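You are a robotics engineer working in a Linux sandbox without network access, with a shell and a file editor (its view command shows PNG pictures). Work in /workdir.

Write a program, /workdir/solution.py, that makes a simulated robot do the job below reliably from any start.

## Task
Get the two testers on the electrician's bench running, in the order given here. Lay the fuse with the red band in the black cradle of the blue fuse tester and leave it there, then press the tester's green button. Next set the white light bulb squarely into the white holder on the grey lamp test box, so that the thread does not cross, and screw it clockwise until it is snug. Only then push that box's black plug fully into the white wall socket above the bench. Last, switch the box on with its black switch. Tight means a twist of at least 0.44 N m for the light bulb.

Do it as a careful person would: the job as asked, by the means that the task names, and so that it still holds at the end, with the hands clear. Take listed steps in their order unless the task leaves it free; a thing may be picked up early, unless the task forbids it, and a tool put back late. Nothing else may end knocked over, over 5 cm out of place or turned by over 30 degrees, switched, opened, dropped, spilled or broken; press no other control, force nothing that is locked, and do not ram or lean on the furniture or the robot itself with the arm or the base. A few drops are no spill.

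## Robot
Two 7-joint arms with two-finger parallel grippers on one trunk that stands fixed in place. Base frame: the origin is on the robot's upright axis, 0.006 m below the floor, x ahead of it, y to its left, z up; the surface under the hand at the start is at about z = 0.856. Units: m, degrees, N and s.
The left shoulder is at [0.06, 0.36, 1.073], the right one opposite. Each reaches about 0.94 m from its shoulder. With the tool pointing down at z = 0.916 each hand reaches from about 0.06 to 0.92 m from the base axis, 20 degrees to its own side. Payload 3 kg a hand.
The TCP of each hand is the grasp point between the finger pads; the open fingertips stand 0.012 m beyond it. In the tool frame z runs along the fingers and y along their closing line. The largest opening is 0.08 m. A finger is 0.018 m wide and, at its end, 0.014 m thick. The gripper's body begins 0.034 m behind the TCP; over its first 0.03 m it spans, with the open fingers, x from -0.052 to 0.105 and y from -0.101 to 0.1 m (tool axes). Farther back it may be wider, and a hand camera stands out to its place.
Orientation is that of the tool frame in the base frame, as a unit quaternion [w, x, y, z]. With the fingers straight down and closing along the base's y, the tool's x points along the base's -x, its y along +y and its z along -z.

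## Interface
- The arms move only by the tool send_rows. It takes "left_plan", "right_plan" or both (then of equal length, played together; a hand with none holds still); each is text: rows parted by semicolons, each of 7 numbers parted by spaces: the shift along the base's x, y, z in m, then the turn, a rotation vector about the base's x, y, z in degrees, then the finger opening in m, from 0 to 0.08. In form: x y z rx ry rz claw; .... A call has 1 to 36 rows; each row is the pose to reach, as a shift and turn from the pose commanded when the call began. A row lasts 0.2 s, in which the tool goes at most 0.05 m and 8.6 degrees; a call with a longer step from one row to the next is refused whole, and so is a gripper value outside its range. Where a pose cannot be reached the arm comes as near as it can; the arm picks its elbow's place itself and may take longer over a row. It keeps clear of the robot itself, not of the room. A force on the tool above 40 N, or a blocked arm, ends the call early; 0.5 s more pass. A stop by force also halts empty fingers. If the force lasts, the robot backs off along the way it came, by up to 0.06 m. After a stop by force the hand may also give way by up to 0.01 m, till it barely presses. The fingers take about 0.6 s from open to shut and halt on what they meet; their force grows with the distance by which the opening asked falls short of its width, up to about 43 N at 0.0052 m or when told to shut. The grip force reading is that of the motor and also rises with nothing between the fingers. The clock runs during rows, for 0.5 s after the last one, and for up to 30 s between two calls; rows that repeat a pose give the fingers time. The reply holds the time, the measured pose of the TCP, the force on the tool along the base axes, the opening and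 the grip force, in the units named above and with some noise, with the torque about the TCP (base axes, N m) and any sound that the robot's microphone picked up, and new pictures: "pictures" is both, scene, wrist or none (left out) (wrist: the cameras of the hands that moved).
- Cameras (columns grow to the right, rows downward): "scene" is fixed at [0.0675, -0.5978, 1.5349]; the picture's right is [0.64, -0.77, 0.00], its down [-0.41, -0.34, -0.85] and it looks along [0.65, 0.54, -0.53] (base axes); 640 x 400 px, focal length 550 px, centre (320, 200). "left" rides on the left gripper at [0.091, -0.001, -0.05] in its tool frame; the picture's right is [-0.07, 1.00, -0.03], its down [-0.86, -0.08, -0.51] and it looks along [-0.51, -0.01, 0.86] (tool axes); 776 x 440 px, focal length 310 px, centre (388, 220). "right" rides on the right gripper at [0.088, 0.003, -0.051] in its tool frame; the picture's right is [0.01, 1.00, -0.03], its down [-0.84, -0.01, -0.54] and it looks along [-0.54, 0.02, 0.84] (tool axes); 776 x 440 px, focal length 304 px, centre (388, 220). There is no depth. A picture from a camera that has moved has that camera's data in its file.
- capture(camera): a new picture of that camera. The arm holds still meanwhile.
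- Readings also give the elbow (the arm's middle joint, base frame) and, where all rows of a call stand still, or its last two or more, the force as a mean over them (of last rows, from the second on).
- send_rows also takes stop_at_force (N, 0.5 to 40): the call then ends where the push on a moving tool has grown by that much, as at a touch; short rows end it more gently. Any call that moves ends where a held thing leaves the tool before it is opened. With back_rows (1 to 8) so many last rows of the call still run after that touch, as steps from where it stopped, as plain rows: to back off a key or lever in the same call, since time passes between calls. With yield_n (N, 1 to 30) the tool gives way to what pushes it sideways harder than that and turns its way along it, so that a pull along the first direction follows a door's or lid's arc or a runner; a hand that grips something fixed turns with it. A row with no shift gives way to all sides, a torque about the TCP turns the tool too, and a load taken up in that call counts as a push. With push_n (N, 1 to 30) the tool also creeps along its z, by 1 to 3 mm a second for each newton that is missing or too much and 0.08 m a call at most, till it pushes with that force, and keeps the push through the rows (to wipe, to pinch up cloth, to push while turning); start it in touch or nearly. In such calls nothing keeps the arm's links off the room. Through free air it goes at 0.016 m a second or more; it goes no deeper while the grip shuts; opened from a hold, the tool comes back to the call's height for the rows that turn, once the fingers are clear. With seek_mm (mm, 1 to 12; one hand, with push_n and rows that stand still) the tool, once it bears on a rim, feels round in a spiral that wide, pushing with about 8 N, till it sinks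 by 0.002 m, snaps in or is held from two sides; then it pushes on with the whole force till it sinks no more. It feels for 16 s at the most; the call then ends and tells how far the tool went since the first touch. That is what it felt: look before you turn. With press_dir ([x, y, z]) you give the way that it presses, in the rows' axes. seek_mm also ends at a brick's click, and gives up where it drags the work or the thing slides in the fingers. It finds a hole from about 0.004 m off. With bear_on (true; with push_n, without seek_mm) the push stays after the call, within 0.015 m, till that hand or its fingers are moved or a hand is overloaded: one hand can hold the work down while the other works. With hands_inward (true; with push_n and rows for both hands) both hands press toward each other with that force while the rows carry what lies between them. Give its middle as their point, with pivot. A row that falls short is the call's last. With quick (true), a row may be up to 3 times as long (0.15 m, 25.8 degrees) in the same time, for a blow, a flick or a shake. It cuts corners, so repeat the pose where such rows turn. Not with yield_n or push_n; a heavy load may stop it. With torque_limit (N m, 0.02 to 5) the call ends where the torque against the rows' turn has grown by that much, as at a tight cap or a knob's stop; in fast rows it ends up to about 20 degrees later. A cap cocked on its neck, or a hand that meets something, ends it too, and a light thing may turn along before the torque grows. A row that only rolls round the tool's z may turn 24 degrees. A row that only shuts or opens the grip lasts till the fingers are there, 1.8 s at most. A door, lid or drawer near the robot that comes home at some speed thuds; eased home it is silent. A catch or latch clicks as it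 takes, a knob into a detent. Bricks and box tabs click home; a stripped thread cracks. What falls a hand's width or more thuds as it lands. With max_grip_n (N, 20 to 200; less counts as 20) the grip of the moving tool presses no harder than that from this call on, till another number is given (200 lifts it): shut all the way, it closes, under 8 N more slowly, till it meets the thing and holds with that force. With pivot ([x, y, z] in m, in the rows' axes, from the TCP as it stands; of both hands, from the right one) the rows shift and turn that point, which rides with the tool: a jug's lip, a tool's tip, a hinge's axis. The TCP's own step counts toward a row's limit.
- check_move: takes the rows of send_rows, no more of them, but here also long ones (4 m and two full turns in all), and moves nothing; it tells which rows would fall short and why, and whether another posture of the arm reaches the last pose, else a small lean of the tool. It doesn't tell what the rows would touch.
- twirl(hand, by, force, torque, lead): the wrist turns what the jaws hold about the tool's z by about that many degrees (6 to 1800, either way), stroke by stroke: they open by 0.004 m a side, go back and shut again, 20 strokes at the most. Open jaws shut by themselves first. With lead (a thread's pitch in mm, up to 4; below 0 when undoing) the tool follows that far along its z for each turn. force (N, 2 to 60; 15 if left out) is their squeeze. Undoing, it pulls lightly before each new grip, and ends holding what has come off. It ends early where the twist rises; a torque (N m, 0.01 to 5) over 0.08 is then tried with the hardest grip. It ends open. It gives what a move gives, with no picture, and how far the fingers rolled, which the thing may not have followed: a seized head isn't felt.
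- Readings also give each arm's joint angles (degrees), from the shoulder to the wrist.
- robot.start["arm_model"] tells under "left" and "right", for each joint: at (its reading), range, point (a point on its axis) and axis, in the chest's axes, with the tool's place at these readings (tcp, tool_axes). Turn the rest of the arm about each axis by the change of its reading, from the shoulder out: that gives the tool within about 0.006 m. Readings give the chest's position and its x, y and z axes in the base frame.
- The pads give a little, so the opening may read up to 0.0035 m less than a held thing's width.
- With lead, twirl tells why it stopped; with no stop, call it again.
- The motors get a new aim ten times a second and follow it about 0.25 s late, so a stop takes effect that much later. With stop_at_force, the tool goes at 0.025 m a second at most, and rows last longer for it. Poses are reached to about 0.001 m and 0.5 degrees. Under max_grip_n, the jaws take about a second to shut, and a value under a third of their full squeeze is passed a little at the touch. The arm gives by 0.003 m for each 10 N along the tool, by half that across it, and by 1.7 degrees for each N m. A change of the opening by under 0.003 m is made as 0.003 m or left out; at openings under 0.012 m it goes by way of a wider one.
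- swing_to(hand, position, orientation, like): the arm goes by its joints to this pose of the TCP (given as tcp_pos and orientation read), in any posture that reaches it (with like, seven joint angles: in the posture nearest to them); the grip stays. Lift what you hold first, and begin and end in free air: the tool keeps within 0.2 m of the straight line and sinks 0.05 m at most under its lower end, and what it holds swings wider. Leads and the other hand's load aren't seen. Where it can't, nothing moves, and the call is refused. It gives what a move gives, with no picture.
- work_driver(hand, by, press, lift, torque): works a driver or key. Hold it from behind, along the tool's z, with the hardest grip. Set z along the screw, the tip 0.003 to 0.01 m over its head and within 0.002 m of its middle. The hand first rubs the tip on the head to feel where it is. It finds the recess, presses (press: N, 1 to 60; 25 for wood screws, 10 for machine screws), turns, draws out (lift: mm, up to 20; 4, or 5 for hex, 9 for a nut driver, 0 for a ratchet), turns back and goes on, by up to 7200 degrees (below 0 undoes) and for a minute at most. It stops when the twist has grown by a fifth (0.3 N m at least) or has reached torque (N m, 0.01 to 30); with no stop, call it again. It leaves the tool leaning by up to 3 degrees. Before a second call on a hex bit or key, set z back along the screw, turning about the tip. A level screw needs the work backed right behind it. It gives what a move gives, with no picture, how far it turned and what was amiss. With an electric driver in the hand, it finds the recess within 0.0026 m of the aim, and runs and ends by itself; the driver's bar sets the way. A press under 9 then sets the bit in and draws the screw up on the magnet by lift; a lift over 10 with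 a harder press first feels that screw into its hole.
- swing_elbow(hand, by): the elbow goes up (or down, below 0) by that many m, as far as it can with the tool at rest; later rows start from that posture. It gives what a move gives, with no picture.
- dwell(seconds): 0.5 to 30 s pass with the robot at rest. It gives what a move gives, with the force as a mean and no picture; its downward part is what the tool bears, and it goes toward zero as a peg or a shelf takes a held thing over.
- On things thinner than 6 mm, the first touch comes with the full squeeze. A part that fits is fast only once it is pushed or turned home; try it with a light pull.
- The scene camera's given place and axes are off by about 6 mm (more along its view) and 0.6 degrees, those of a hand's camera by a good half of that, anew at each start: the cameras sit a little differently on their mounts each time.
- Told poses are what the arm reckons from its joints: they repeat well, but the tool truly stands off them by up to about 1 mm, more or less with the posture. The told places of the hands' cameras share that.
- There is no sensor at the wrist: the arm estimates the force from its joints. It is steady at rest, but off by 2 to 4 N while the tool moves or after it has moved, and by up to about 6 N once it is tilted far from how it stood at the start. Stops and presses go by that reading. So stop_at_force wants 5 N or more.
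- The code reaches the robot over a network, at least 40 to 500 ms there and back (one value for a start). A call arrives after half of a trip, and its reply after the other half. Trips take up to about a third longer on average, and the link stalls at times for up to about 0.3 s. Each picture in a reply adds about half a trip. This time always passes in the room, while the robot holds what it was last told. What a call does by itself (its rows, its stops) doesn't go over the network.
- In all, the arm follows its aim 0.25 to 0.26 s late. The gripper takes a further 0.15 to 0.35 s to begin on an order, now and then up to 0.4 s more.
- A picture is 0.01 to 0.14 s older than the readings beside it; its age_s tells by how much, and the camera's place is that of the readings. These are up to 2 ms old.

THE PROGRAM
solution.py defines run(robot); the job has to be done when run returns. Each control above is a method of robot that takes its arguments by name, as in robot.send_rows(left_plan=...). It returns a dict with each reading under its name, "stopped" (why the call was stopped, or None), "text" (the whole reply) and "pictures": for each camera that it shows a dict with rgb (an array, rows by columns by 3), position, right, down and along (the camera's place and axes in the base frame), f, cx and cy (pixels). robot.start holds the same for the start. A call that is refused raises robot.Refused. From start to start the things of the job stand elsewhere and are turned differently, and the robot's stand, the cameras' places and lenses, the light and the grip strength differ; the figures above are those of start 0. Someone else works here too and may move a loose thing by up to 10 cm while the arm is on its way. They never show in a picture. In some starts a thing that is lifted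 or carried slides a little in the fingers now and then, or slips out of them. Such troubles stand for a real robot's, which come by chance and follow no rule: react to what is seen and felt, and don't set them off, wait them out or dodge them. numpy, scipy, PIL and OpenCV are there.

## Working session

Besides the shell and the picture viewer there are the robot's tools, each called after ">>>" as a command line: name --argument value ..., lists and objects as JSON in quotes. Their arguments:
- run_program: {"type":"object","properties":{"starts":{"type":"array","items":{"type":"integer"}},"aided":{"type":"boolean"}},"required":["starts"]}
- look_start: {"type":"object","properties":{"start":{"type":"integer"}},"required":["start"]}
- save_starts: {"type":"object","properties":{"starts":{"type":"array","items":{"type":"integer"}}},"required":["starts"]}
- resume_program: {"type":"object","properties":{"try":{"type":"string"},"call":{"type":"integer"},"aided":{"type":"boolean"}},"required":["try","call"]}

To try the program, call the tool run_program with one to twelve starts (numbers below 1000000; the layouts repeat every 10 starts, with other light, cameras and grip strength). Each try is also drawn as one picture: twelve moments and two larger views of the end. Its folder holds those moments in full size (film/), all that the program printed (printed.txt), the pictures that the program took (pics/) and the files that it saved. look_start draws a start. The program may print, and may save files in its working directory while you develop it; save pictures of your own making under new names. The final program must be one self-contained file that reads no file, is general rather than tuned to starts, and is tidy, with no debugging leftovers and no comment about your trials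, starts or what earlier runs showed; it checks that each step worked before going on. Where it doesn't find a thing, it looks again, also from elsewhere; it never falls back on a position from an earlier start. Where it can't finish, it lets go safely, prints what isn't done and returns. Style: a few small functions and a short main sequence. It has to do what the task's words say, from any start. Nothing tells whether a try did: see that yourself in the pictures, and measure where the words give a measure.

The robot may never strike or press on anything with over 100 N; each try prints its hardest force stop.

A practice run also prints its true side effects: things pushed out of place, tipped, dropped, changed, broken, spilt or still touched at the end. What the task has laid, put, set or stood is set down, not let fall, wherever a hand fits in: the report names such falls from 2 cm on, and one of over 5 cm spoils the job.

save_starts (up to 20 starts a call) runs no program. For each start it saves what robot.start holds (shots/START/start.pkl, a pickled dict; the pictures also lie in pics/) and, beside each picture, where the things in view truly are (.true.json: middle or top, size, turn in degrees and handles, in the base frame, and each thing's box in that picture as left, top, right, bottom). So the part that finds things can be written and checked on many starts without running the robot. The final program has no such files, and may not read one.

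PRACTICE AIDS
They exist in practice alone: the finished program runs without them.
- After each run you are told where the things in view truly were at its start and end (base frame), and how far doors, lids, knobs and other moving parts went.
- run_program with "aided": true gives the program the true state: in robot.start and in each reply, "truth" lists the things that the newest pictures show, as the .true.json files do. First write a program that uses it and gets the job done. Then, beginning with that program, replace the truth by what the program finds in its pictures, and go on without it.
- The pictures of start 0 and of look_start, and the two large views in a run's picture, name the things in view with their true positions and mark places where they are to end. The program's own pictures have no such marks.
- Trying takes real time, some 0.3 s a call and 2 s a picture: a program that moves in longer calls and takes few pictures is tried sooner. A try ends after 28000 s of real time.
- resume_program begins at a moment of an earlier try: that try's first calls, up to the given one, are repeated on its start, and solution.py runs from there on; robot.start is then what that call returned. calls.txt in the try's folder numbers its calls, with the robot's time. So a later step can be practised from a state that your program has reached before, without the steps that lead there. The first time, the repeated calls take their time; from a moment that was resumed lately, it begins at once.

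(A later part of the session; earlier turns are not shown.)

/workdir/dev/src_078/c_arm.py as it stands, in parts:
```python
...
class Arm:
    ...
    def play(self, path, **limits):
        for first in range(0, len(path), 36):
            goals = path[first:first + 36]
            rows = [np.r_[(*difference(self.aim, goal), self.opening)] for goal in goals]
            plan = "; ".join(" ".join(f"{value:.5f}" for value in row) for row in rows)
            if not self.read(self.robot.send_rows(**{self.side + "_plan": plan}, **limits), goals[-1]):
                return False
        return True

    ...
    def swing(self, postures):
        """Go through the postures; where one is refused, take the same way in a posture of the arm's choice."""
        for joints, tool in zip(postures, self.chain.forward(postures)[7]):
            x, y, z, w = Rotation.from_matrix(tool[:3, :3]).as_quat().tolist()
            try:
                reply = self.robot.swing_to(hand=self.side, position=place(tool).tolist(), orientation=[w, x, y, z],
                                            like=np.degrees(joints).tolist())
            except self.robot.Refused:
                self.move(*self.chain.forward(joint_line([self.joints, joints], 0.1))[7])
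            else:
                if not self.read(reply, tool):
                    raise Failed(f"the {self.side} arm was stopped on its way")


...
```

>>> run_program --starts '[300,301,302,303,304,305,306,307,308,309]'

```text
start 300: the program ran to its end; ended at 423 s after 228 calls; force stops 0; side effects: none; picture: runs/078_start300/film.png
truly, at the start (base frame, m): red fuse middle [0.609, 0.108, 0.857], turned 1.0 degrees; fuse cradle top [0.451, 0.264, 0.889], turned -84.0 degrees; fuse test button middle [0.54, 0.228, 0.893], slid to -0.0 (shut 0.0, open 0.004); lamp test box middle [0.749, -0.134, 0.895], turned 7.0 degrees; lamp test box plug middle [0.777, -0.368, 0.869], turned 152.0 degrees; lamp test box socket middle [0.96, -0.334, 1.018], turned -83.0 degrees; lamp test switch middle [0.808, -0.21, 0.877], turned to -0.0 degrees (shut 0.0, open 50.0); couplers drawer middle [0.811, 0.152, 1.24], slid to 0.025 (shut 0.0, open 0.128); couplers packet middle [0.833, 0.155, 1.238], turned -79.0 degrees; buttons drawer middle [0.823, 0.254, 1.24], slid to 0.0 (shut 0.0, open 0.128); bushes drawer middle [0.848, 0.056, 1.24], slid to 0.0 (shut 0.0, open 0.128); labels drawer middle [0.811, 0.353, 1.24], slid to -0.0 (shut 0.0, open 0.128); crimps drawer middle [0.86, -0.044, 1.305], slid to 0.0 (shut 0.0, open 0.128); studs drawer middle [0.86, -0.044, 1.37], slid to 0.0 (shut 0.0, open 0.128); crimps packet middle [0.862, -0.043, 1.303], turned -83.0 degrees
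truly, at the end (base frame, m): red fuse middle [0.456, 0.264, 0.898], turned -87.0 degrees; fuse cradle top [0.451, 0.264, 0.889], turned -84.0 degrees; fuse test button middle [0.541, 0.228, 0.893], slid to -0.0 (shut 0.0, open 0.004); lamp test box middle [0.746, -0.134, 0.895], turned 6.0 degrees; lamp test box plug middle [0.947, -0.335, 1.018], turned -83.0 degrees; lamp test box socket middle [0.96, -0.334, 1.018], turned -83.0 degrees; lamp test switch middle [0.804, -0.211, 0.889], turned to 50.0 degrees (shut 0.0, open 50.0); voltage pen middle [0.443, 0.477, 0.857], turned -73.0 degrees; double socket plate middle [0.457, -0.293, 0.861], turned -82.0 degrees; double socket plate middle [0.458, -0.292, 0.852], turned -85.0 degrees; fuse tester middle [0.491, 0.268, 0.874], turned -84.0 degrees; cable connector middle [0.517, -0.523, 0.858], turned 7.0 degrees; cable connector middle [0.499, -0.569, 0.858], turned 106.0 degrees
truly, parts that move: fuse test button slides from 0 (shut) to 4 (open) mm: -0 at the start, -0 to 3.6 on the way, -0 at the end; lamp test switch turns from 0 (shut) to 50 (open) degrees: -0 at the start, -0 to 50 on the way, 50 at the end; couplers drawer slides from 0 (shut) to 128 (open) mm: 25 at the start, 25 to 25 on the way, 25 at the end; buttons drawer slides from 0 (shut) to 128 (open) mm: 0 at the start, 0 to 0 on the way, 0 at the end; bushes drawer slides from 0 (shut) to 128 (open) mm: 0 at the start, 0 to 0 on the way, 0 at the end; labels drawer slides from 0 (shut) to 128 (open) mm: -0 at the start, -0 to -0 on the way, -0 at the end; crimps drawer slides from 0 (shut) to 128 (open) mm: 0 at the start, 0 to 0 on the way, 0 at the end; studs drawer slides from 0 (shut) to 128 (open) mm: 0 at the start, 0 to 0 on the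 way, 0 at the end

start 301: the program ran to its end; ended at 472 s after 236 calls; force stops 1, the hardest at 44 N; side effects: none; picture: runs/078_start301/film.png
truly, at the start (base frame, m): red fuse middle [0.589, 0.087, 0.855], turned 59.0 degrees; fuse cradle top [0.456, 0.27, 0.887], turned -94.0 degrees; fuse test button middle [0.537, 0.218, 0.891], slid to -0.0 (shut 0.0, open 0.004); lamp test box middle [0.752, -0.11, 0.893], turned -107.0 degrees; lamp test box plug middle [0.821, -0.34, 0.867], turned -61.0 degrees; lamp test box socket middle [0.857, -0.409, 1.016], turned -92.0 degrees; lamp test switch middle [0.659, -0.135, 0.875], turned to -0.0 degrees (shut 0.0, open 50.0); earths drawer middle [0.799, -0.207, 1.368], slid to 0.0 (shut 0.0, open 0.128); saddles drawer middle [0.799, -0.207, 1.303], slid to -0.0 (shut 0.0, open 0.128); clips drawer middle [0.799, -0.207, 1.433], slid to 0.0 (shut 0.0, open 0.128); pins packet middle [0.763, -0.005, 1.366], turned -96.0 degrees; markers drawer middle [0.799, -0.207, 1.238], slid to -0.0 (shut 0.0, open 0.128); crimps drawer middle [0.777, -0.106, 1.303], slid to 0.0254 (shut 0.0, open 0.128); pins drawer middle [0.78, -0.006, 1.368], slid to 0.0253 (shut 0.0, open 0.128); markers packet middle [0.822, -0.207, 1.236], turned -88.0 degrees; studs drawer middle [0.802, -0.107, 1.368], slid to 0.0 (shut 0.0, open 0.128)
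truly, at the end (base frame, m): red fuse middle [0.459, 0.265, 0.896], turned 83.0 degrees; fuse cradle top [0.456, 0.27, 0.887], turned -94.0 degrees; fuse test button middle [0.538, 0.218, 0.892], slid to -0.0 (shut 0.0, open 0.004); lamp test box middle [0.752, -0.111, 0.893], turned -107.0 degrees; lamp test box plug middle [0.841, -0.408, 1.016], turned -92.0 degrees; lamp test box socket middle [0.857, -0.409, 1.016], turned -92.0 degrees; lamp test switch middle [0.659, -0.135, 0.875], turned to -0.0 degrees (shut 0.0, open 50.0); double socket plate middle [0.366, -0.291, 0.859], turned -91.0 degrees; cable connector middle [0.39, -0.527, 0.856], turned -2.0 degrees; cable connector middle [0.43, -0.531, 0.856], turned -61.0 degrees; double socket plate middle [0.367, -0.291, 0.85], turned -94.0 degrees; cable connector middle [0.365, -0.571, 0.856], turned 97.0 degrees; voltage pen middle [0.47, 0.472, 0.855], turned -82.0 degrees; connectors bin middle [0.428, -0.575, 0.881], turned -92.0 degrees; cable connector middle [0.413, -0.566, 0.856], turned 65.0 degrees; double socket plate middle [0.466, -0.295, 0.859], turned -90.0 degrees
truly, parts that move: fuse test button slides from 0 (shut) to 4 (open) mm: -0 at the start, -0 to 3 on the way, -0 at the end; lamp test switch turns from 0 (shut) to 50 (open) degrees: -0 at the start, -0 to -0 on the way, -0 at the end; earths drawer slides from 0 (shut) to 128 (open) mm: 0 at the start, 0 to 0 on the way, 0 at the end; saddles drawer slides from 0 (shut) to 128 (open) mm: -0 at the start, -0 to -0 on the way, -0 at the end; clips drawer slides from 0 (shut) to 128 (open) mm: 0 at the start, 0 to 0 on the way, 0 at the end; markers drawer slides from 0 (shut) to 128 (open) mm: -0 at the start, -0 to -0 on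 the way, -0 at the end; crimps drawer slides from 0 (shut) to 128 (open) mm: 25.4 at the start, 25.4 to 25.4 on the way, 25.4 at the end; pins drawer slides from 0 (shut) to 128 (open) mm: 25.3 at the start, 25.3 to 25.3 on the way, 25.3 at the end

start 302: the program ran to its end; ended at 460 s after 238 calls; force stops 1, the hardest at 45 N; side effects: none; picture: runs/078_start302/film.png
truly, at the start (base frame, m): red fuse middle [0.366, 0.011, 0.85], turned -167.0 degrees; fuse cradle top [0.525, 0.157, 0.883], turned -90.0 degrees; fuse test button middle [0.61, 0.112, 0.887], slid to -0.0 (shut 0.0, open 0.004); lamp test box middle [0.673, -0.438, 0.889], turned -178.0 degrees; lamp test box plug middle [0.743, -0.711, 0.863], turned -141.0 degrees; lamp test box socket middle [0.872, -0.54, 1.012], turned -96.0 degrees; lamp test switch middle [0.621, -0.358, 0.871], turned to -0.0 degrees (shut 0.0, open 50.0); saddles drawer middle [0.803, -0.332, 1.299], slid to 0.0253 (shut 0.0, open 0.128); earths drawer middle [0.828, -0.334, 1.364], slid to 0.0 (shut 0.0, open 0.128); clips drawer middle [0.828, -0.334, 1.429], slid to 0.0 (shut 0.0, open 0.128); markers drawer middle [0.828, -0.334, 1.234], slid to -0.0 (shut 0.0, open 0.128)
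truly, at the end (base frame, m): red fuse middle [0.526, 0.16, 0.892], turned -91.0 degrees; fuse cradle top [0.525, 0.157, 0.883], turned -90.0 degrees; fuse test button middle [0.61, 0.112, 0.887], slid to -0.0 (shut 0.0, open 0.004); lamp test box middle [0.7, -0.439, 0.889], turned -165.0 degrees; lamp test box plug middle [0.859, -0.538, 1.011], turned -96.0 degrees; lamp test box socket middle [0.872, -0.54, 1.012], turned -96.0 degrees; lamp test switch middle [0.631, -0.372, 0.882], turned to 50.0 degrees (shut 0.0, open 50.0); double socket plate middle [0.39, -0.389, 0.855], turned -95.0 degrees; double socket plate middle [0.391, -0.388, 0.846], turned -98.0 degrees; double socket plate middle [0.492, -0.396, 0.855], turned -91.0 degrees; double socket plate middle [0.491, -0.394, 0.846], turned -95.0 degrees; single back box middle [0.393, -0.225, 0.859], turned -89.0 degrees
truly, parts that move: fuse test button slides from 0 (shut) to 4 (open) mm: -0 at the start, -0 to 3.6 on the way, -0 at the end; lamp test switch turns from 0 (shut) to 50 (open) degrees: -0 at the start, -0 to 50 on the way, 50 at the end; saddles drawer slides from 0 (shut) to 128 (open) mm: 25.3 at the start, 25.3 to 25.3 on the way, 25.3 at the end; earths drawer slides from 0 (shut) to 128 (open) mm: 0 at the start, 0 to 0 on the way, 0 at the end; clips drawer slides from 0 (shut) to 128 (open) mm: 0 at the start, 0 to 0 on the way, 0 at the end; markers drawer slides from 0 (shut) to 128 (open) mm: -0 at the start, -0 to -0 on the way, -0 at the end; lock rings drawer slides from 0 (shut) to 128 (open) mm: 0 at the start, 0 to 0 on the way, 0 at the end; crimps drawer slides from 0 (shut) to 128 (open) mm: 0 at the start, 0 to 0 on the way, 0 at the end

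start 303: the program ran to its end; ended at 489 s after 263 calls; force stops 1, the hardest at 40 N; side effects: none; picture: runs/078_start303/film.png
truly, at the start (base frame, m): red fuse middle [0.606, 0.096, 0.85], turned -105.0 degrees; fuse cradle top [0.445, 0.2, 0.882], turned -95.0 degrees; fuse test button middle [0.526, 0.148, 0.886], slid to -0.0 (shut 0.0, open 0.004); lamp test box middle [0.717, -0.268, 0.888], turned -4.0 degrees; lamp test box plug middle [0.797, -0.393, 0.862], turned 113.0 degrees; lamp test box socket middle [0.835, -0.462, 1.011], turned -93.0 degrees; lamp test switch middle [0.761, -0.353, 0.87], turned to -0.0 degrees (shut 0.0, open 50.0); tails drawer middle [0.78, 0.142, 1.298], slid to 0.0254 (shut 0.0, open 0.128); buttons drawer middle [0.78, 0.142, 1.233], slid to 0.025 (shut 0.0, open 0.128); bushes packet middle [0.751, -0.056, 1.231], turned -97.0 degrees; couplers drawer middle [0.8, 0.041, 1.233], slid to 0.0 (shut 0.0, open 0.128); bushes drawer middle [0.769, -0.057, 1.233], slid to 0.0251 (shut 0.0, open 0.128); pins drawer middle [0.769, -0.057, 1.363], slid to 0.0252 (shut 0.0, open 0.128); labels drawer middle [0.786, 0.242, 1.233], slid to 0.025 (shut 0.0, open 0.128); spares drawer middle [0.794, -0.059, 1.298], slid to -0.0 (shut 0.0, open 0.128); saddles drawer middle [0.782, -0.258, 1.298], slid to -0.0 (shut 0.0, open 0.128)
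truly, at the end (base frame, m): red fuse middle [0.447, 0.202, 0.891], turned -95.0 degrees; fuse cradle top [0.445, 0.2, 0.882], turned -95.0 degrees; fuse test button middle [0.526, 0.148, 0.887], slid to -0.0 (shut 0.0, open 0.004); lamp test box middle [0.695, -0.262, 0.888], turned -8.0 degrees; lamp test box plug middle [0.821, -0.461, 1.011], turned -93.0 degrees; lamp test box socket middle [0.835, -0.462, 1.011], turned -93.0 degrees; lamp test switch middle [0.733, -0.351, 0.882], turned to 50.0 degrees (shut 0.0, open 50.0); double socket plate middle [0.347, -0.332, 0.854], turned -92.0 degrees; double socket plate middle [0.348, -0.331, 0.845], turned -95.0 degrees; double socket plate middle [0.458, -0.345, 0.854], turned -97.0 degrees; voltage pen middle [0.471, 0.429, 0.85], turned -83.0 degrees; cable connector middle [0.365, -0.569, 0.851], turned -3.0 degrees; double socket plate middle [0.457, -0.344, 0.845], turned -100.0 degrees; cable connector middle [0.405, -0.573, 0.851], turned -62.0 degrees; connectors bin middle [0.402, -0.617, 0.876], turned -93.0 degrees; cable connector middle [0.387, -0.608, 0.851], turned 64.0 degrees
truly, parts that move: fuse test button slides from 0 (shut) to 4 (open) mm: -0 at the start, -0 to 2.8 on the way, -0 at the end; lamp test switch turns from 0 (shut) to 50 (open) degrees: -0 at the start, -0 to 50 on the way, 50 at the end; tails drawer slides from 0 (shut) to 128 (open) mm: 25.4 at the start, 25.4 to 25.4 on the way, 25.4 at the end; buttons drawer slides from 0 (shut) to 128 (open) mm: 25 at the start, 25 to 25 on the way, 25 at the end; couplers drawer slides from 0 (shut) to 128 (open) mm: 0 at the start, 0 to 0 on the way, 0 at the end; bushes drawer slides from 0 (shut) to 128 (open) mm: 25.1 at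 the start, 25.1 to 25.1 on the way, 25.1 at the end; pins drawer slides from 0 (shut) to 128 (open) mm: 25.2 at the start, 25.2 to 25.2 on the way, 25.2 at the end; labels drawer slides from 0 (shut) to 128 (open) mm: 25 at the start, 25 to 25 on the way, 25 at the end

start 304: the program ran to its end; ended at 588 s after 255 calls; force stops 0; side effects: none; picture: runs/078_start304/film.png
truly, at the start (base frame, m): red fuse middle [0.409, 0.076, 0.856], turned -133.0 degrees; fuse cradle top [0.48, 0.271, 0.889], turned -85.0 degrees; fuse test button middle [0.568, 0.233, 0.893], slid to -0.0 (shut 0.0, open 0.004); lamp test box middle [0.839, -0.032, 0.895], turned -136.0 degrees; lamp test box plug middle [0.922, -0.267, 0.868], turned 19.0 degrees; lamp test box socket middle [0.964, -0.326, 1.018], turned -85.0 degrees; lamp test switch middle [0.746, -0.007, 0.877], turned to -0.0 degrees (shut 0.0, open 50.0); tails drawer middle [0.822, 0.264, 1.305], slid to 0.0252 (shut 0.0, open 0.128); tails packet middle [0.825, 0.264, 1.302], turned -85.0 degrees; pins packet middle [0.822, 0.063, 1.367], turned -89.0 degrees; caps drawer middle [0.856, 0.166, 1.305], slid to -0.0 (shut 0.0, open 0.128); blanks drawer middle [0.856, 0.166, 1.37], slid to 0.0 (shut 0.0, open 0.128); spares drawer middle [0.84, 0.064, 1.305], slid to 0.0252 (shut 0.0, open 0.128); chocs drawer middle [0.847, 0.266, 1.37], slid to 0.0 (shut 0.0, open 0.128); couplers drawer middle [0.856, 0.166, 1.24], slid to -0.0 (shut 0.0, open 0.128); buttons drawer middle [0.847, 0.266, 1.24], slid to 0.0 (shut 0.0, open 0.128)
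truly, at the end (base frame, m): red fuse middle [0.48, 0.271, 0.898], turned -85.0 degrees; fuse cradle top [0.48, 0.271, 0.889], turned -85.0 degrees; fuse test button middle [0.568, 0.233, 0.893], slid to -0.0 (shut 0.0, open 0.004); lamp test box middle [0.84, -0.031, 0.895], turned -136.0 degrees; lamp test box plug middle [0.951, -0.328, 1.018], turned -85.0 degrees; lamp test box socket middle [0.964, -0.326, 1.018], turned -85.0 degrees; lamp test switch middle [0.747, -0.007, 0.888], turned to 50.0 degrees (shut 0.0, open 50.0); voltage pen middle [0.474, 0.502, 0.856], turned -75.0 degrees; double socket plate middle [0.455, -0.267, 0.861], turned -80.0 degrees; cable connector middle [0.515, -0.5, 0.857], turned 5.0 degrees; cable connector middle [0.495, -0.546, 0.857], turned 104.0 degrees; double socket plate middle [0.456, -0.266, 0.852], turned -83.0 degrees; fuse tester middle [0.52, 0.274, 0.873], turned -85.0 degrees
truly, parts that move: fuse test button slides from 0 (shut) to 4 (open) mm: -0 at the start, -0 to 3.5 on the way, -0 at the end; lamp test switch turns from 0 (shut) to 50 (open) degrees: -0 at the start, -0 to 50 on the way, 50 at the end; tails drawer slides from 0 (shut) to 128 (open) mm: 25.2 at the start, 25.2 to 25.2 on the way, 25.2 at the end; caps drawer slides from 0 (shut) to 128 (open) mm: -0 at the start, -0 to -0 on the way, -0 at the end; blanks drawer slides from 0 (shut) to 128 (open) mm: 0 at the start, 0 to 0 on the way, 0 at the end; spares drawer slides from 0 (shut) to 128 (open) mm: 25.2 at the start, 25.2 to 25.2 on the way, 25.2 at the end; chocs drawer slides from 0 (shut) to 128 (open) mm: 0 at the start, 0 to 0 on the way, 0 at the end; couplers drawer slides from 0 (shut) to 128 (open) mm: -0 at the start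, -0 to -0 on the way, -0 at the end

start 305: the program ran to its end; ended at 469 s after 237 calls; force stops 0; side effects: none; picture: runs/078_start305/film.png
truly, at the start (base frame, m): red fuse middle [0.367, 0.266, 0.857], turned 153.0 degrees; fuse cradle top [0.466, 0.235, 0.89], turned -95.0 degrees; fuse test button middle [0.547, 0.183, 0.894], slid to -0.0 (shut 0.0, open 0.004); lamp test box middle [0.649, -0.277, 0.896], turned -48.0 degrees; lamp test box plug middle [0.598, -0.545, 0.87], turned 48.0 degrees; lamp test box socket middle [0.835, -0.441, 1.018], turned -94.0 degrees; lamp test switch middle [0.621, -0.369, 0.878], turned to -0.0 degrees (shut 0.0, open 50.0); earths drawer middle [0.759, -0.235, 1.37], slid to 0.0254 (shut 0.0, open 0.128); markers drawer middle [0.784, -0.237, 1.24], slid to -0.0 (shut 0.0, open 0.128); earths packet middle [0.781, -0.237, 1.368], turned -90.0 degrees; clips drawer middle [0.784, -0.237, 1.435], slid to 0.0 (shut 0.0, open 0.128); studs drawer middle [0.766, -0.136, 1.37], slid to 0.0254 (shut 0.0, open 0.128); studs packet middle [0.768, -0.136, 1.368], turned -94.0 degrees; pins packet middle [0.756, -0.035, 1.368], turned -98.0 degrees; crimps drawer middle [0.791, -0.137, 1.305], slid to 0.0 (shut 0.0, open 0.128); lock rings drawer middle [0.791, -0.137, 1.24], slid to 0.0 (shut 0.0, open 0.128)
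truly, at the end (base frame, m): red fuse middle [0.467, 0.232, 0.899], turned 86.0 degrees; fuse cradle top [0.466, 0.235, 0.89], turned -95.0 degrees; fuse test button middle [0.547, 0.183, 0.894], slid to -0.0 (shut 0.0, open 0.004); lamp test box middle [0.648, -0.277, 0.896], turned -47.0 degrees; lamp test box plug middle [0.821, -0.44, 1.018], turned -94.0 degrees; lamp test box socket middle [0.835, -0.441, 1.018], turned -94.0 degrees; lamp test switch middle [0.623, -0.37, 0.889], turned to 50.0 degrees (shut 0.0, open 50.0); double socket plate middle [0.348, -0.306, 0.862], turned -93.0 degrees; cable connector middle [0.363, -0.542, 0.858], turned -4.0 degrees; double socket plate middle [0.349, -0.305, 0.853], turned -96.0 degrees; double socket plate middle [0.446, -0.323, 0.862], turned -93.0 degrees; cable connector middle [0.403, -0.548, 0.858], turned -63.0 degrees; connectors bin middle [0.4, -0.591, 0.883], turned -94.0 degrees; double socket plate middle [0.445, -0.321, 0.853], turned -96.0 degrees; voltage pen middle [0.481, 0.453, 0.857], turned -84.0 degrees; light bulb middle [0.621, -0.248, 0.974], turned 43.0 degrees
truly, parts that move: fuse test button slides from 0 (shut) to 4 (open) mm: -0 at the start, -0 to 3.5 on the way, -0 at the end; lamp test switch turns from 0 (shut) to 50 (open) degrees: -0 at the start, -0 to 50 on the way, 50 at the end; earths drawer slides from 0 (shut) to 128 (open) mm: 25.4 at the start, 25.4 to 25.4 on the way, 25.4 at the end; markers drawer slides from 0 (shut) to 128 (open) mm: -0 at the start, -0 to -0 on the way, -0 at the end; clips drawer slides from 0 (shut) to 128 (open) mm: 0 at the start, 0 to 0 on the way, 0 at the end; studs drawer slides from 0 (shut) to 128 (open) mm: 25.4 at the start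, 25.4 to 25.4 on the way, 25.4 at the end; crimps drawer slides from 0 (shut) to 128 (open) mm: 0 at the start, 0 to 0 on the way, 0 at the end; lock rings drawer slides from 0 (shut) to 128 (open) mm: 0 at the start, 0 to 0 on the way, 0 at the end

start 306: the program ran to its end; ended at 444 s after 241 calls; force stops 0; side effects: none; picture: runs/078_start306/film.png
truly, at the start (base frame, m): red fuse middle [0.531, 0.064, 0.852], turned 69.0 degrees; fuse cradle top [0.406, 0.227, 0.885], turned -95.0 degrees; fuse test button middle [0.486, 0.174, 0.889], slid to -0.0 (shut 0.0, open 0.004); lamp test box middle [0.674, -0.305, 0.891], turned 0.0 degrees; lamp test box plug middle [0.707, -0.44, 0.865], turned -90.0 degrees; lamp test box socket middle [0.8, -0.43, 1.013], turned -92.0 degrees; lamp test switch middle [0.724, -0.387, 0.872], turned to -0.0 degrees (shut 0.0, open 50.0); saddles drawer middle [0.717, -0.227, 1.3], slid to 0.025 (shut 0.0, open 0.128); earths drawer middle [0.742, -0.228, 1.365], slid to 0.0 (shut 0.0, open 0.128); markers drawer middle [0.742, -0.228, 1.235], slid to -0.0 (shut 0.0, open 0.128); bushes packet middle [0.707, -0.027, 1.233], turned -96.0 degrees; crimps drawer middle [0.72, -0.127, 1.3], slid to 0.0253 (shut 0.0, open 0.128); bushes drawer middle [0.724, -0.027, 1.235], slid to 0.0254 (shut 0.0, open 0.128); crimps packet middle [0.723, -0.127, 1.298], turned -92.0 degrees; pins drawer middle [0.749, -0.028, 1.365], slid to 0.0 (shut 0.0, open 0.128); blanks drawer middle [0.753, 0.072, 1.365], slid to 0.0 (shut 0.0, open 0.128)
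truly, at the end (base frame, m): red fuse middle [0.407, 0.224, 0.893], turned 82.0 degrees; fuse cradle top [0.406, 0.227, 0.885], turned -95.0 degrees; fuse test button middle [0.487, 0.174, 0.889], slid to -0.0 (shut 0.0, open 0.004); lamp test box middle [0.661, -0.283, 0.891], turned -12.0 degrees; lamp test box plug middle [0.786, -0.43, 1.013], turned -92.0 degrees; lamp test box socket middle [0.8, -0.43, 1.013], turned -92.0 degrees; lamp test switch middle [0.693, -0.374, 0.884], turned to 50.0 degrees (shut 0.0, open 50.0); labels packet middle [0.717, 0.273, 1.233], turned -96.0 degrees; double socket plate middle [0.309, -0.312, 0.857], turned -91.0 degrees; double socket plate middle [0.409, -0.316, 0.857], turned -90.0 degrees; light bulb middle [0.622, -0.274, 0.969], turned 59.0 degrees; cable connector middle [0.332, -0.548, 0.853], turned -2.0 degrees; double socket plate middle [0.31, -0.311, 0.848], turned -94.0 degrees; cable connector middle [0.373, -0.552, 0.853], turned -61.0 degrees; labels drawer middle [0.735, 0.272, 1.235], slid to 0.0253 (shut 0.0, open 0.128); double socket plate middle [0.407, -0.314, 0.848], turned -94.0 degrees
truly, parts that move: fuse test button slides from 0 (shut) to 4 (open) mm: -0 at the start, -0 to 2.7 on the way, -0 at the end; lamp test switch turns from 0 (shut) to 50 (open) degrees: -0 at the start, -0 to 50 on the way, 50 at the end; saddles drawer slides from 0 (shut) to 128 (open) mm: 25 at the start, 25 to 25 on the way, 25 at the end; earths drawer slides from 0 (shut) to 128 (open) mm: 0 at the start, 0 to 0 on the way, 0 at the end; markers drawer slides from 0 (shut) to 128 (open) mm: -0 at the start, -0 to -0 on the way, -0 at the end; crimps drawer slides from 0 (shut) to 128 (open) mm: 25.3 at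 the start, 25.3 to 25.3 on the way, 25.3 at the end; bushes drawer slides from 0 (shut) to 128 (open) mm: 25.4 at the start, 25.4 to 25.4 on the way, 25.4 at the end; pins drawer slides from 0 (shut) to 128 (open) mm: 0 at the start, 0 to 0 on the way, 0 at the end

start 307: the program ran to its end; ended at 503 s after 243 calls; force stops 0; side effects: none; picture: runs/078_start307/film.png
truly, at the start (base frame, m): red fuse middle [0.395, 0.271, 0.859], turned 54.0 degrees; fuse cradle top [0.497, 0.288, 0.892], turned -86.0 degrees; fuse test button middle [0.585, 0.249, 0.896], slid to -0.0 (shut 0.0, open 0.004); lamp test box middle [0.842, -0.09, 0.898], turned -117.0 degrees; lamp test box plug middle [0.917, -0.258, 0.873], turned -13.0 degrees; lamp test box socket middle [0.963, -0.323, 1.02], turned -85.0 degrees; lamp test switch middle [0.746, -0.098, 0.879], turned to -0.0 degrees (shut 0.0, open 50.0); caps drawer middle [0.833, 0.168, 1.307], slid to 0.0254 (shut 0.0, open 0.128); ferrules drawer middle [0.834, 0.168, 1.437], slid to 0.025 (shut 0.0, open 0.128); tails drawer middle [0.826, 0.268, 1.307], slid to 0.0252 (shut 0.0, open 0.128); tails packet middle [0.828, 0.268, 1.305], turned -85.0 degrees; blanks drawer middle [0.859, 0.17, 1.372], slid to 0.0 (shut 0.0, open 0.128); lugs packet middle [0.8, 0.366, 1.37], turned -89.0 degrees; chocs drawer middle [0.851, 0.27, 1.372], slid to 0.0 (shut 0.0, open 0.128); pins drawer middle [0.867, 0.07, 1.372], slid to 0.0 (shut 0.0, open 0.128); sleeving drawer middle [0.851, 0.27, 1.437], slid to 0.0 (shut 0.0, open 0.128)
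truly, at the end (base frame, m): red fuse middle [0.497, 0.284, 0.9], turned 95.0 degrees; fuse cradle top [0.497, 0.288, 0.892], turned -86.0 degrees; fuse test button middle [0.585, 0.249, 0.896], slid to -0.0 (shut 0.0, open 0.004); lamp test box middle [0.832, -0.124, 0.898], turned -113.0 degrees; lamp test box plug middle [0.949, -0.324, 1.02], turned -86.0 degrees; lamp test box socket middle [0.963, -0.323, 1.02], turned -85.0 degrees; lamp test switch middle [0.737, -0.138, 0.891], turned to 50.0 degrees (shut 0.0, open 50.0); voltage pen middle [0.48, 0.509, 0.859], turned -75.0 degrees; cable connector middle [0.512, -0.494, 0.86], turned 5.0 degrees; double socket plate middle [0.461, -0.262, 0.864], turned -84.0 degrees; cable connector middle [0.492, -0.539, 0.86], turned 103.0 degrees; double socket plate middle [0.462, -0.261, 0.855], turned -88.0 degrees; fuse tester middle [0.537, 0.291, 0.876], turned -86.0 degrees
truly, parts that move: fuse test button slides from 0 (shut) to 4 (open) mm: -0 at the start, -0 to 3 on the way, -0 at the end; lamp test switch turns from 0 (shut) to 50 (open) degrees: -0 at the start, -0 to 50 on the way, 50 at the end; caps drawer slides from 0 (shut) to 128 (open) mm: 25.4 at the start, 25.4 to 25.4 on the way, 25.4 at the end; ferrules drawer slides from 0 (shut) to 128 (open) mm: 25 at the start, 25 to 25 on the way, 25 at the end; tails drawer slides from 0 (shut) to 128 (open) mm: 25.2 at the start, 25.2 to 25.2 on the way, 25.2 at the end; blanks drawer slides from 0 (shut) to 128 (open) mm: 0 at the start, 0 to 0 on the way, 0 at the end; chocs drawer slides from 0 (shut) to 128 (open) mm: 0 at the start, 0 to 0 on the way, 0 at the end; pins drawer slides from 0 (shut) to 128 (open) mm: 0 at the start, 0 to 0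 on the way, 0 at the end

start 308: the program ran to its end; ended at 558 s after 246 calls; force stops 0; side effects: none; picture: runs/078_start308/film.png
truly, at the start (base frame, m): red fuse middle [0.394, 0.106, 0.851], turned -7.0 degrees; fuse cradle top [0.51, 0.194, 0.884], turned -90.0 degrees; fuse test button middle [0.595, 0.148, 0.888], slid to -0.0 (shut 0.0, open 0.004); lamp test box middle [0.782, -0.413, 0.89], turned 8.0 degrees; lamp test box plug middle [0.891, -0.282, 0.864], turned 113.0 degrees; lamp test box socket middle [0.922, -0.467, 1.013], turned -92.0 degrees; blanks drawer middle [0.849, 0.036, 1.365], slid to 0.0253 (shut 0.0, open 0.128); pins packet middle [0.854, -0.065, 1.363], turned -96.0 degrees; caps drawer middle [0.875, 0.035, 1.3], slid to -0.0 (shut 0.0, open 0.128); buttons packet middle [0.857, 0.122, 1.233], turned -92.0 degrees; chocs drawer middle [0.853, 0.136, 1.365], slid to 0.0254 (shut 0.0, open 0.128); blanks packet middle [0.872, 0.035, 1.363], turned -88.0 degrees; couplers drawer middle [0.875, 0.035, 1.235], slid to 0.0 (shut 0.0, open 0.128); spares drawer middle [0.871, -0.065, 1.3], slid to -0.0 (shut 0.0, open 0.128); bushes drawer middle [0.871, -0.065, 1.235], slid to 0.0 (shut 0.0, open 0.128); pins drawer middle [0.871, -0.065, 1.365], slid to 0.0 (shut 0.0, open 0.128)
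truly, at the end (base frame, m): red fuse middle [0.511, 0.198, 0.893], turned 91.0 degrees; fuse cradle top [0.51, 0.194, 0.884], turned -90.0 degrees; fuse test button middle [0.595, 0.148, 0.888], slid to -0.0 (shut 0.0, open 0.004); lamp test box middle [0.762, -0.407, 0.89], turned 3.0 degrees; lamp test box plug middle [0.908, -0.467, 1.013], turned -92.0 degrees; lamp test box socket middle [0.922, -0.467, 1.013], turned -92.0 degrees; lamp test switch middle [0.817, -0.486, 0.883], turned to 50.0 degrees (shut 0.0, open 50.0); double socket plate middle [0.431, -0.349, 0.856], turned -91.0 degrees; double socket plate middle [0.432, -0.348, 0.847], turned -94.0 degrees; double socket plate middle [0.531, -0.353, 0.856], turned -90.0 degrees; cable connector middle [0.454, -0.585, 0.853], turned -2.0 degrees
truly, parts that move: fuse test button slides from 0 (shut) to 4 (open) mm: -0 at the start, -0 to 3.1 on the way, -0 at the end; blanks drawer slides from 0 (shut) to 128 (open) mm: 25.3 at the start, 25.3 to 25.3 on the way, 25.3 at the end; caps drawer slides from 0 (shut) to 128 (open) mm: -0 at the start, -0 to -0 on the way, -0 at the end; chocs drawer slides from 0 (shut) to 128 (open) mm: 25.4 at the start, 25.4 to 25.4 on the way, 25.4 at the end; couplers drawer slides from 0 (shut) to 128 (open) mm: 0 at the start, 0 to 0 on the way, 0 at the end; spares drawer slides from 0 (shut) to 128 (open) mm: -0 at the start, -0 to -0 on the way, -0 at the end; bushes drawer slides from 0 (shut) to 128 (open) mm: 0 at the start, 0 to 0 on the way, 0 at the end; pins drawer slides from 0 (shut) to 128 (open) mm: 0 at the start, 0 to 0 on the way, 0 at the end

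start 309: the program ran to its end; ended at 528 s after 252 calls; force stops 0; side effects: none; picture: runs/078_start309/film.png
truly, at the start (base frame, m): red fuse middle [0.633, 0.158, 0.857], turned -26.0 degrees; fuse cradle top [0.485, 0.341, 0.889], turned -83.0 degrees; fuse test button middle [0.575, 0.307, 0.893], slid to -0.0 (shut 0.0, open 0.004); lamp test box middle [0.767, -0.123, 0.895], turned -80.0 degrees; lamp test box plug middle [0.947, -0.377, 0.869], turned 161.0 degrees; lamp test box socket middle [0.99, -0.251, 1.018], turned -84.0 degrees; lamp test switch middle [0.694, -0.187, 0.877], turned to -0.0 degrees (shut 0.0, open 50.0); caps drawer middle [0.87, 0.238, 1.305], slid to -0.0 (shut 0.0, open 0.128); blanks drawer middle [0.87, 0.238, 1.37], slid to 0.0 (shut 0.0, open 0.128); sleeving drawer middle [0.834, 0.335, 1.435], slid to 0.025 (shut 0.0, open 0.128); sleeving packet middle [0.837, 0.335, 1.433], turned -84.0 degrees; spares drawer middle [0.882, 0.139, 1.305], slid to -0.0 (shut 0.0, open 0.128); pins drawer middle [0.882, 0.139, 1.37], slid to 0.0 (shut 0.0, open 0.128); couplers drawer middle [0.87, 0.238, 1.24], slid to -0.0 (shut 0.0, open 0.128); ferrules drawer middle [0.87, 0.238, 1.435], slid to -0.0 (shut 0.0, open 0.128); tails drawer middle [0.859, 0.338, 1.305], slid to 0.0 (shut 0.0, open 0.128)
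truly, at the end (base frame, m): red fuse middle [0.486, 0.338, 0.898], turned -79.0 degrees; fuse cradle top [0.485, 0.341, 0.889], turned -83.0 degrees; fuse test button middle [0.575, 0.307, 0.893], slid to -0.0 (shut 0.0, open 0.004); lamp test box middle [0.765, -0.124, 0.895], turned -80.0 degrees; lamp test box plug middle [0.977, -0.253, 1.018], turned -84.0 degrees; lamp test box socket middle [0.99, -0.251, 1.018], turned -84.0 degrees; lamp test switch middle [0.693, -0.188, 0.889], turned to 49.9 degrees (shut 0.0, open 50.0); fuse tester middle [0.525, 0.346, 0.874], turned -83.0 degrees; cable connector middle [0.527, -0.482, 0.858], turned 105.0 degrees; cable connector middle [0.545, -0.436, 0.858], turned 6.0 degrees; voltage pen middle [0.481, 0.565, 0.857], turned -74.0 degrees; cable connector middle [0.523, -0.534, 0.858], turned -169.0 degrees
truly, parts that move: fuse test button slides from 0 (shut) to 4 (open) mm: -0 at the start, -0 to 2.9 on the way, -0 at the end; lamp test switch turns from 0 (shut) to 50 (open) degrees: -0 at the start, -0 to 49.9 on the way, 49.9 at the end; caps drawer slides from 0 (shut) to 128 (open) mm: -0 at the start, -0 to -0 on the way, -0 at the end; blanks drawer slides from 0 (shut) to 128 (open) mm: 0 at the start, 0 to 0 on the way, 0 at the end; sleeving drawer slides from 0 (shut) to 128 (open) mm: 25 at the start, 25 to 25 on the way, 25 at the end; spares drawer slides from 0 (shut) to 128 (open) mm: -0 at the start, -0 to -0 on the way, -0 at the end; pins drawer slides from 0 (shut) to 128 (open) mm: 0 at the start, 0 to 0 on the way, 0 at the end; couplers drawer slides from 0 (shut) to 128 (open) mm: -0 at the start, -0 to -0 on the way, -0 at the end
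```

View /workdir/runs/078_start301/film.png

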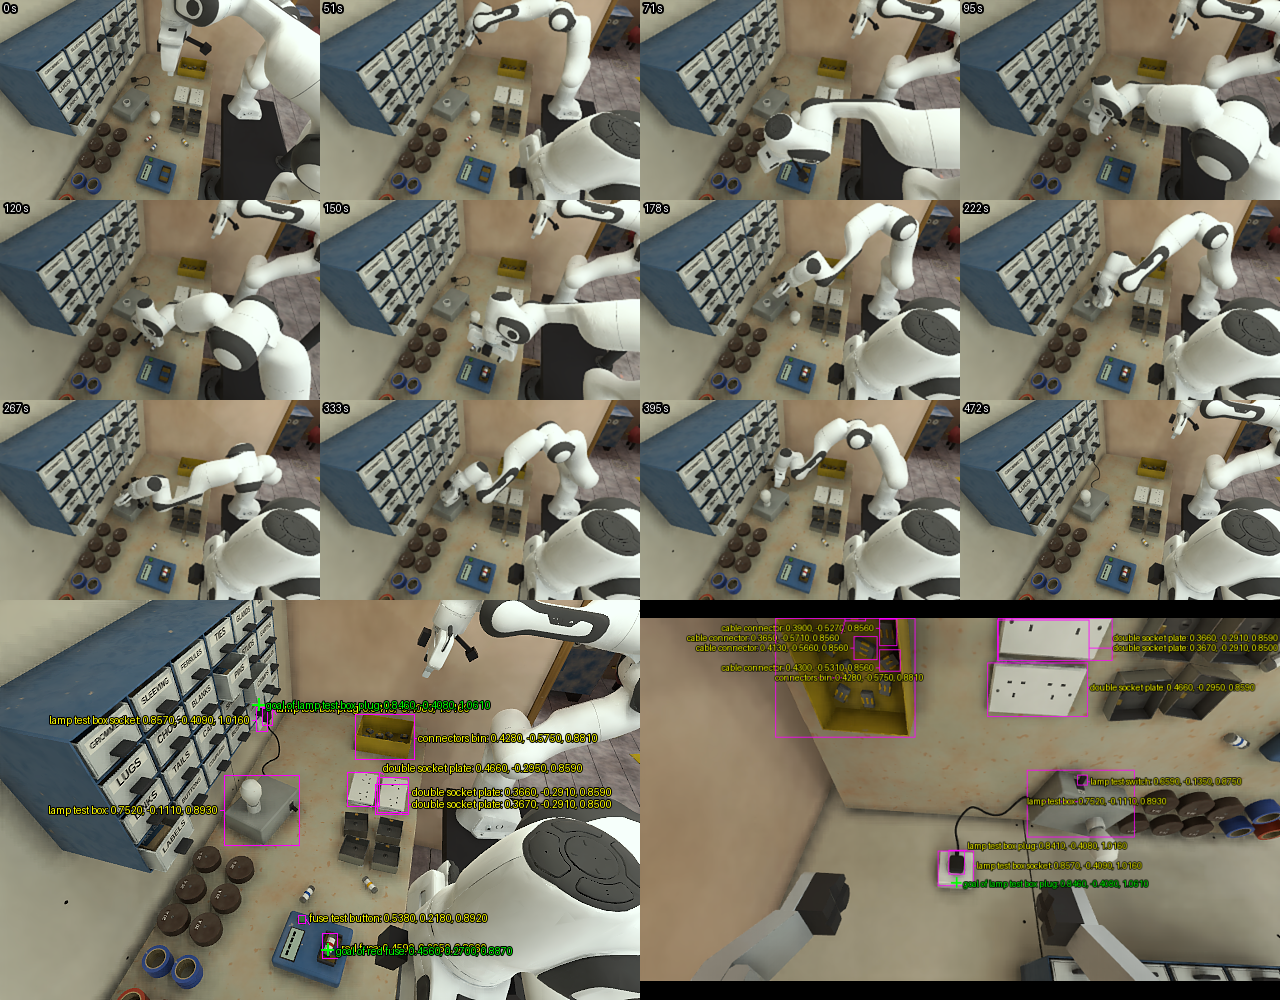

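```bash
cd /workdir; tail -72 runs/078_start301/calls.txt | awk '{printf "%s:%s:%s ", $1,$2,$4} END{print ""}' | sed 's/send_rows/R/g; s/swing_to/S/g; s/capture/C/g'; ls runs/078_start301/pics | tail -16; cat runs/078_start301/printed.txt; grep -h 'glows' runs/0[67]*/log.txt | awk '{print $3,$5,$6}' | sort | awk '{a[$1]=a[$1]" "$2"/"$3} END{for(k in a) print k, a[k]}' | cut -c1-2600
```

```text
165:343.7:R 166:345.2:S 167:346.4:S 168:347.4:S 169:349.0:S 170:350.0:S 171:350.2:C 172:352.5:S 173:354.2:S 174:355.9:S 175:357.1:S 176:357.3:C 177:359.8:S 178:361.9:S 179:362.1:C 180:371.3:S 181:373.4:S 182:375.5:S 183:376.8:S 184:378.5:S 185:380.4:R 186:380.7:C 187:387.0:R 188:388.9:R 189:390.2:R 190:390.5:C 191:394.6:S 192:395.9:S 193:397.3:S 194:398.7:S 195:400.1:S 196:401.4:S 197:402.9:S 198:404.3:S 199:405.7:S 200:407.1:S 201:408.6:S 202:409.8:S 203:410.1:C 204:410.8:C 205:412.4:R 206:414.8:R 207:417.8:R 208:418.1:C 209:423.9:R 210:426.2:R 211:427.8:R 212:430.4:S 213:432.5:S 214:434.0:S 215:435.3:S 216:437.4:S 217:439.4:R 218:439.6:C 219:441.7:S 220:441.9:C 221:444.2:S 222:446.0:S 223:446.2:C 224:452.4:S 225:454.2:S 226:455.4:S 227:456.5:S 228:456.7:C 229:458.8:S 230:460.9:S 231:462.9:S 232:464.9:S 233:465.2:C 234:467.8:S 235:469.7:S 236:471.6:S 
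238_right.json
238_right.png
239_right.json
239_right.png
244_right.json
244_right.png
254_right.json
254_right.png
257_right.json
257_right.png
260_right.json
260_right.png
265_right.json
265_right.png
271_right.json
271_right.png
True  2.48/0.001 2.64/0.001 2.72/0.000 2.78/0.001 2.80/0.001 2.82/0.000 2.82/0.000 2.82/0.001 2.84/0.001 2.84/0.002 2.84/0.004 2.85/0.001 2.85/0.001 2.85/0.001 2.86/0.001 2.87/0.002 2.88/0.001 2.88/0.001 2.88/0.002 2.88/0.002 2.88/0.002 2.89/0.001 2.89/0.001 2.89/0.001 2.89/0.002 2.91/0.000 2.91/0.001 2.92/0.001 2.92/0.001 2.92/0.001 2.92/0.003 2.93/0.000 2.93/0.001 2.94/0.001 2.94/0.003 2.95/0.001 2.95/0.002 2.96/0.001 2.96/0.001 2.97/0.001 2.98/0.002 2.99/0.002 2.99/0.002 3.00/0.000 3.00/0.001 3.00/0.001 3.00/0.001 3.00/0.001 3.01/0.002 3.02/0.001 3.02/0.003 3.02/0.003 3.03/0.001 3.03/0.001 3.04/0.001 3.05/0.001 3.05/0.001 3.05/0.003 3.05/0.003 3.06/0.001 3.06/0.001 3.08/0.001 3.10/0.002 3.12/0.001 3.12/0.001
False  1.78/0.281 1.91/0.026 1.98/0.008 2.00/0.013 2.04/0.071 2.05/0.100 2.06/0.032 2.07/0.008 2.07/0.010 2.07/0.079 2.07/0.239 2.08/0.088 2.09/0.015 2.09/0.073 2.09/0.089 2.09/0.091 2.09/0.153 2.11/0.082 2.15/0.062 2.15/0.081 2.16/0.064 2.16/0.068 2.16/0.093 2.16/0.106 2.17/0.063 2.17/0.072 2.17/0.075 2.17/0.085 2.19/0.048 2.19/0.071 2.19/0.076 2.19/0.077 2.20/0.060 2.21/0.061 2.22/0.076 2.23/0.073 2.23/0.084 2.24/0.070 2.24/0.071 2.24/0.076 2.25/0.051 2.25/0.067 2.25/0.079 2.26/0.052 2.26/0.060 2.26/0.061 2.26/0.074 2.27/0.059 2.27/0.067 2.27/0.072 2.27/0.090 2.28/0.072 2.28/0.101 2.29/0.063 2.29/0.064 2.29/0.076 2.29/0.082 2.29/0.083 2.29/0.105 2.30/0.051 2.30/0.062 2.30/0.070 2.30/0.083 2.31/0.077 2.31/0.078 2.32/0.059 2.32/0.060 2.32/0.068 2.32/0.074 2.32/0.077 2.32/0.081 2.32/0.116 2.33/0.063 2.34/0.085 2.34/0.095 2.35/0.062 2.35/0.083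 2.35/0.085 2.35/0.093 2.35/0.115 2.36/0.048 2.36/0.066 2.36/0.083 2.36/0.092 2.36/0.113 2.37/0.135 2.38/0.060 2.38/0.067 2.38/0.088 2.39/0.055 2.41/0.079 2.42/0.079 2.43/0.016 2.43/0.077 2.44/0.019 2.44/0.024 2.44/0.073 2.44/0.077 2.44/0.080 2.44/0.095 2.45/0.019 2.45/0.083 2.45/0.083 2.45/0.093 2.46/0.042 2.47/0.081 2.48/0.072 2.48/0.078 2.50/0.077 2.54/0.018 2.54/0.049 2.56/0.023 2.56/0.042 2.57/0.015 2.57/0.034 2.57/0.037 2.58/0.017 2.59/0.011 2.59/0.014 2.59/0.016 2.60/0.021 2.61/0.048 2.63/0.031 2.63/0.038 2.65/0.036 2.66/0.011 2.66/0.017 2.66/0.024 2.67/0.039 2.68/0.019 2.69/0.035 2.70/0.022 2.70/0.030 2.75/0.031
```

```bash
cd /workdir && cat runs/078_start301/pics/271_right.json | tr -d ' \n' | cut -c1-500; python3 - <<'E' 2>&1 | tail -3
import cv2,numpy as np,glob
P=sorted(glob.glob('/workdir/runs/078_start301/pics/*.png'))[-4:]+sorted(glob.glob('/workdir/runs/076_start211/pics/*.png'))[-2:]
o=[cv2.resize(cv2.imread(p),None,fx=.6,fy=.6,interpolation=cv2.INTER_AREA) for p in P]
cv2.imwrite('/tmp/m.png',np.vstack([np.hstack(o[i:i+2]) for i in (0,2,4)]))
E
```

```text
{"position":[0.5507,0.0517,1.0665],"right":[0.4874,0.8715,-0.0555],"down":[0.0657,0.0267,0.9974],"along":[0.8707,-0.4898,-0.0443],"f":313.0,"cx":388.0,"cy":220.0,"age_s":0.036}
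```

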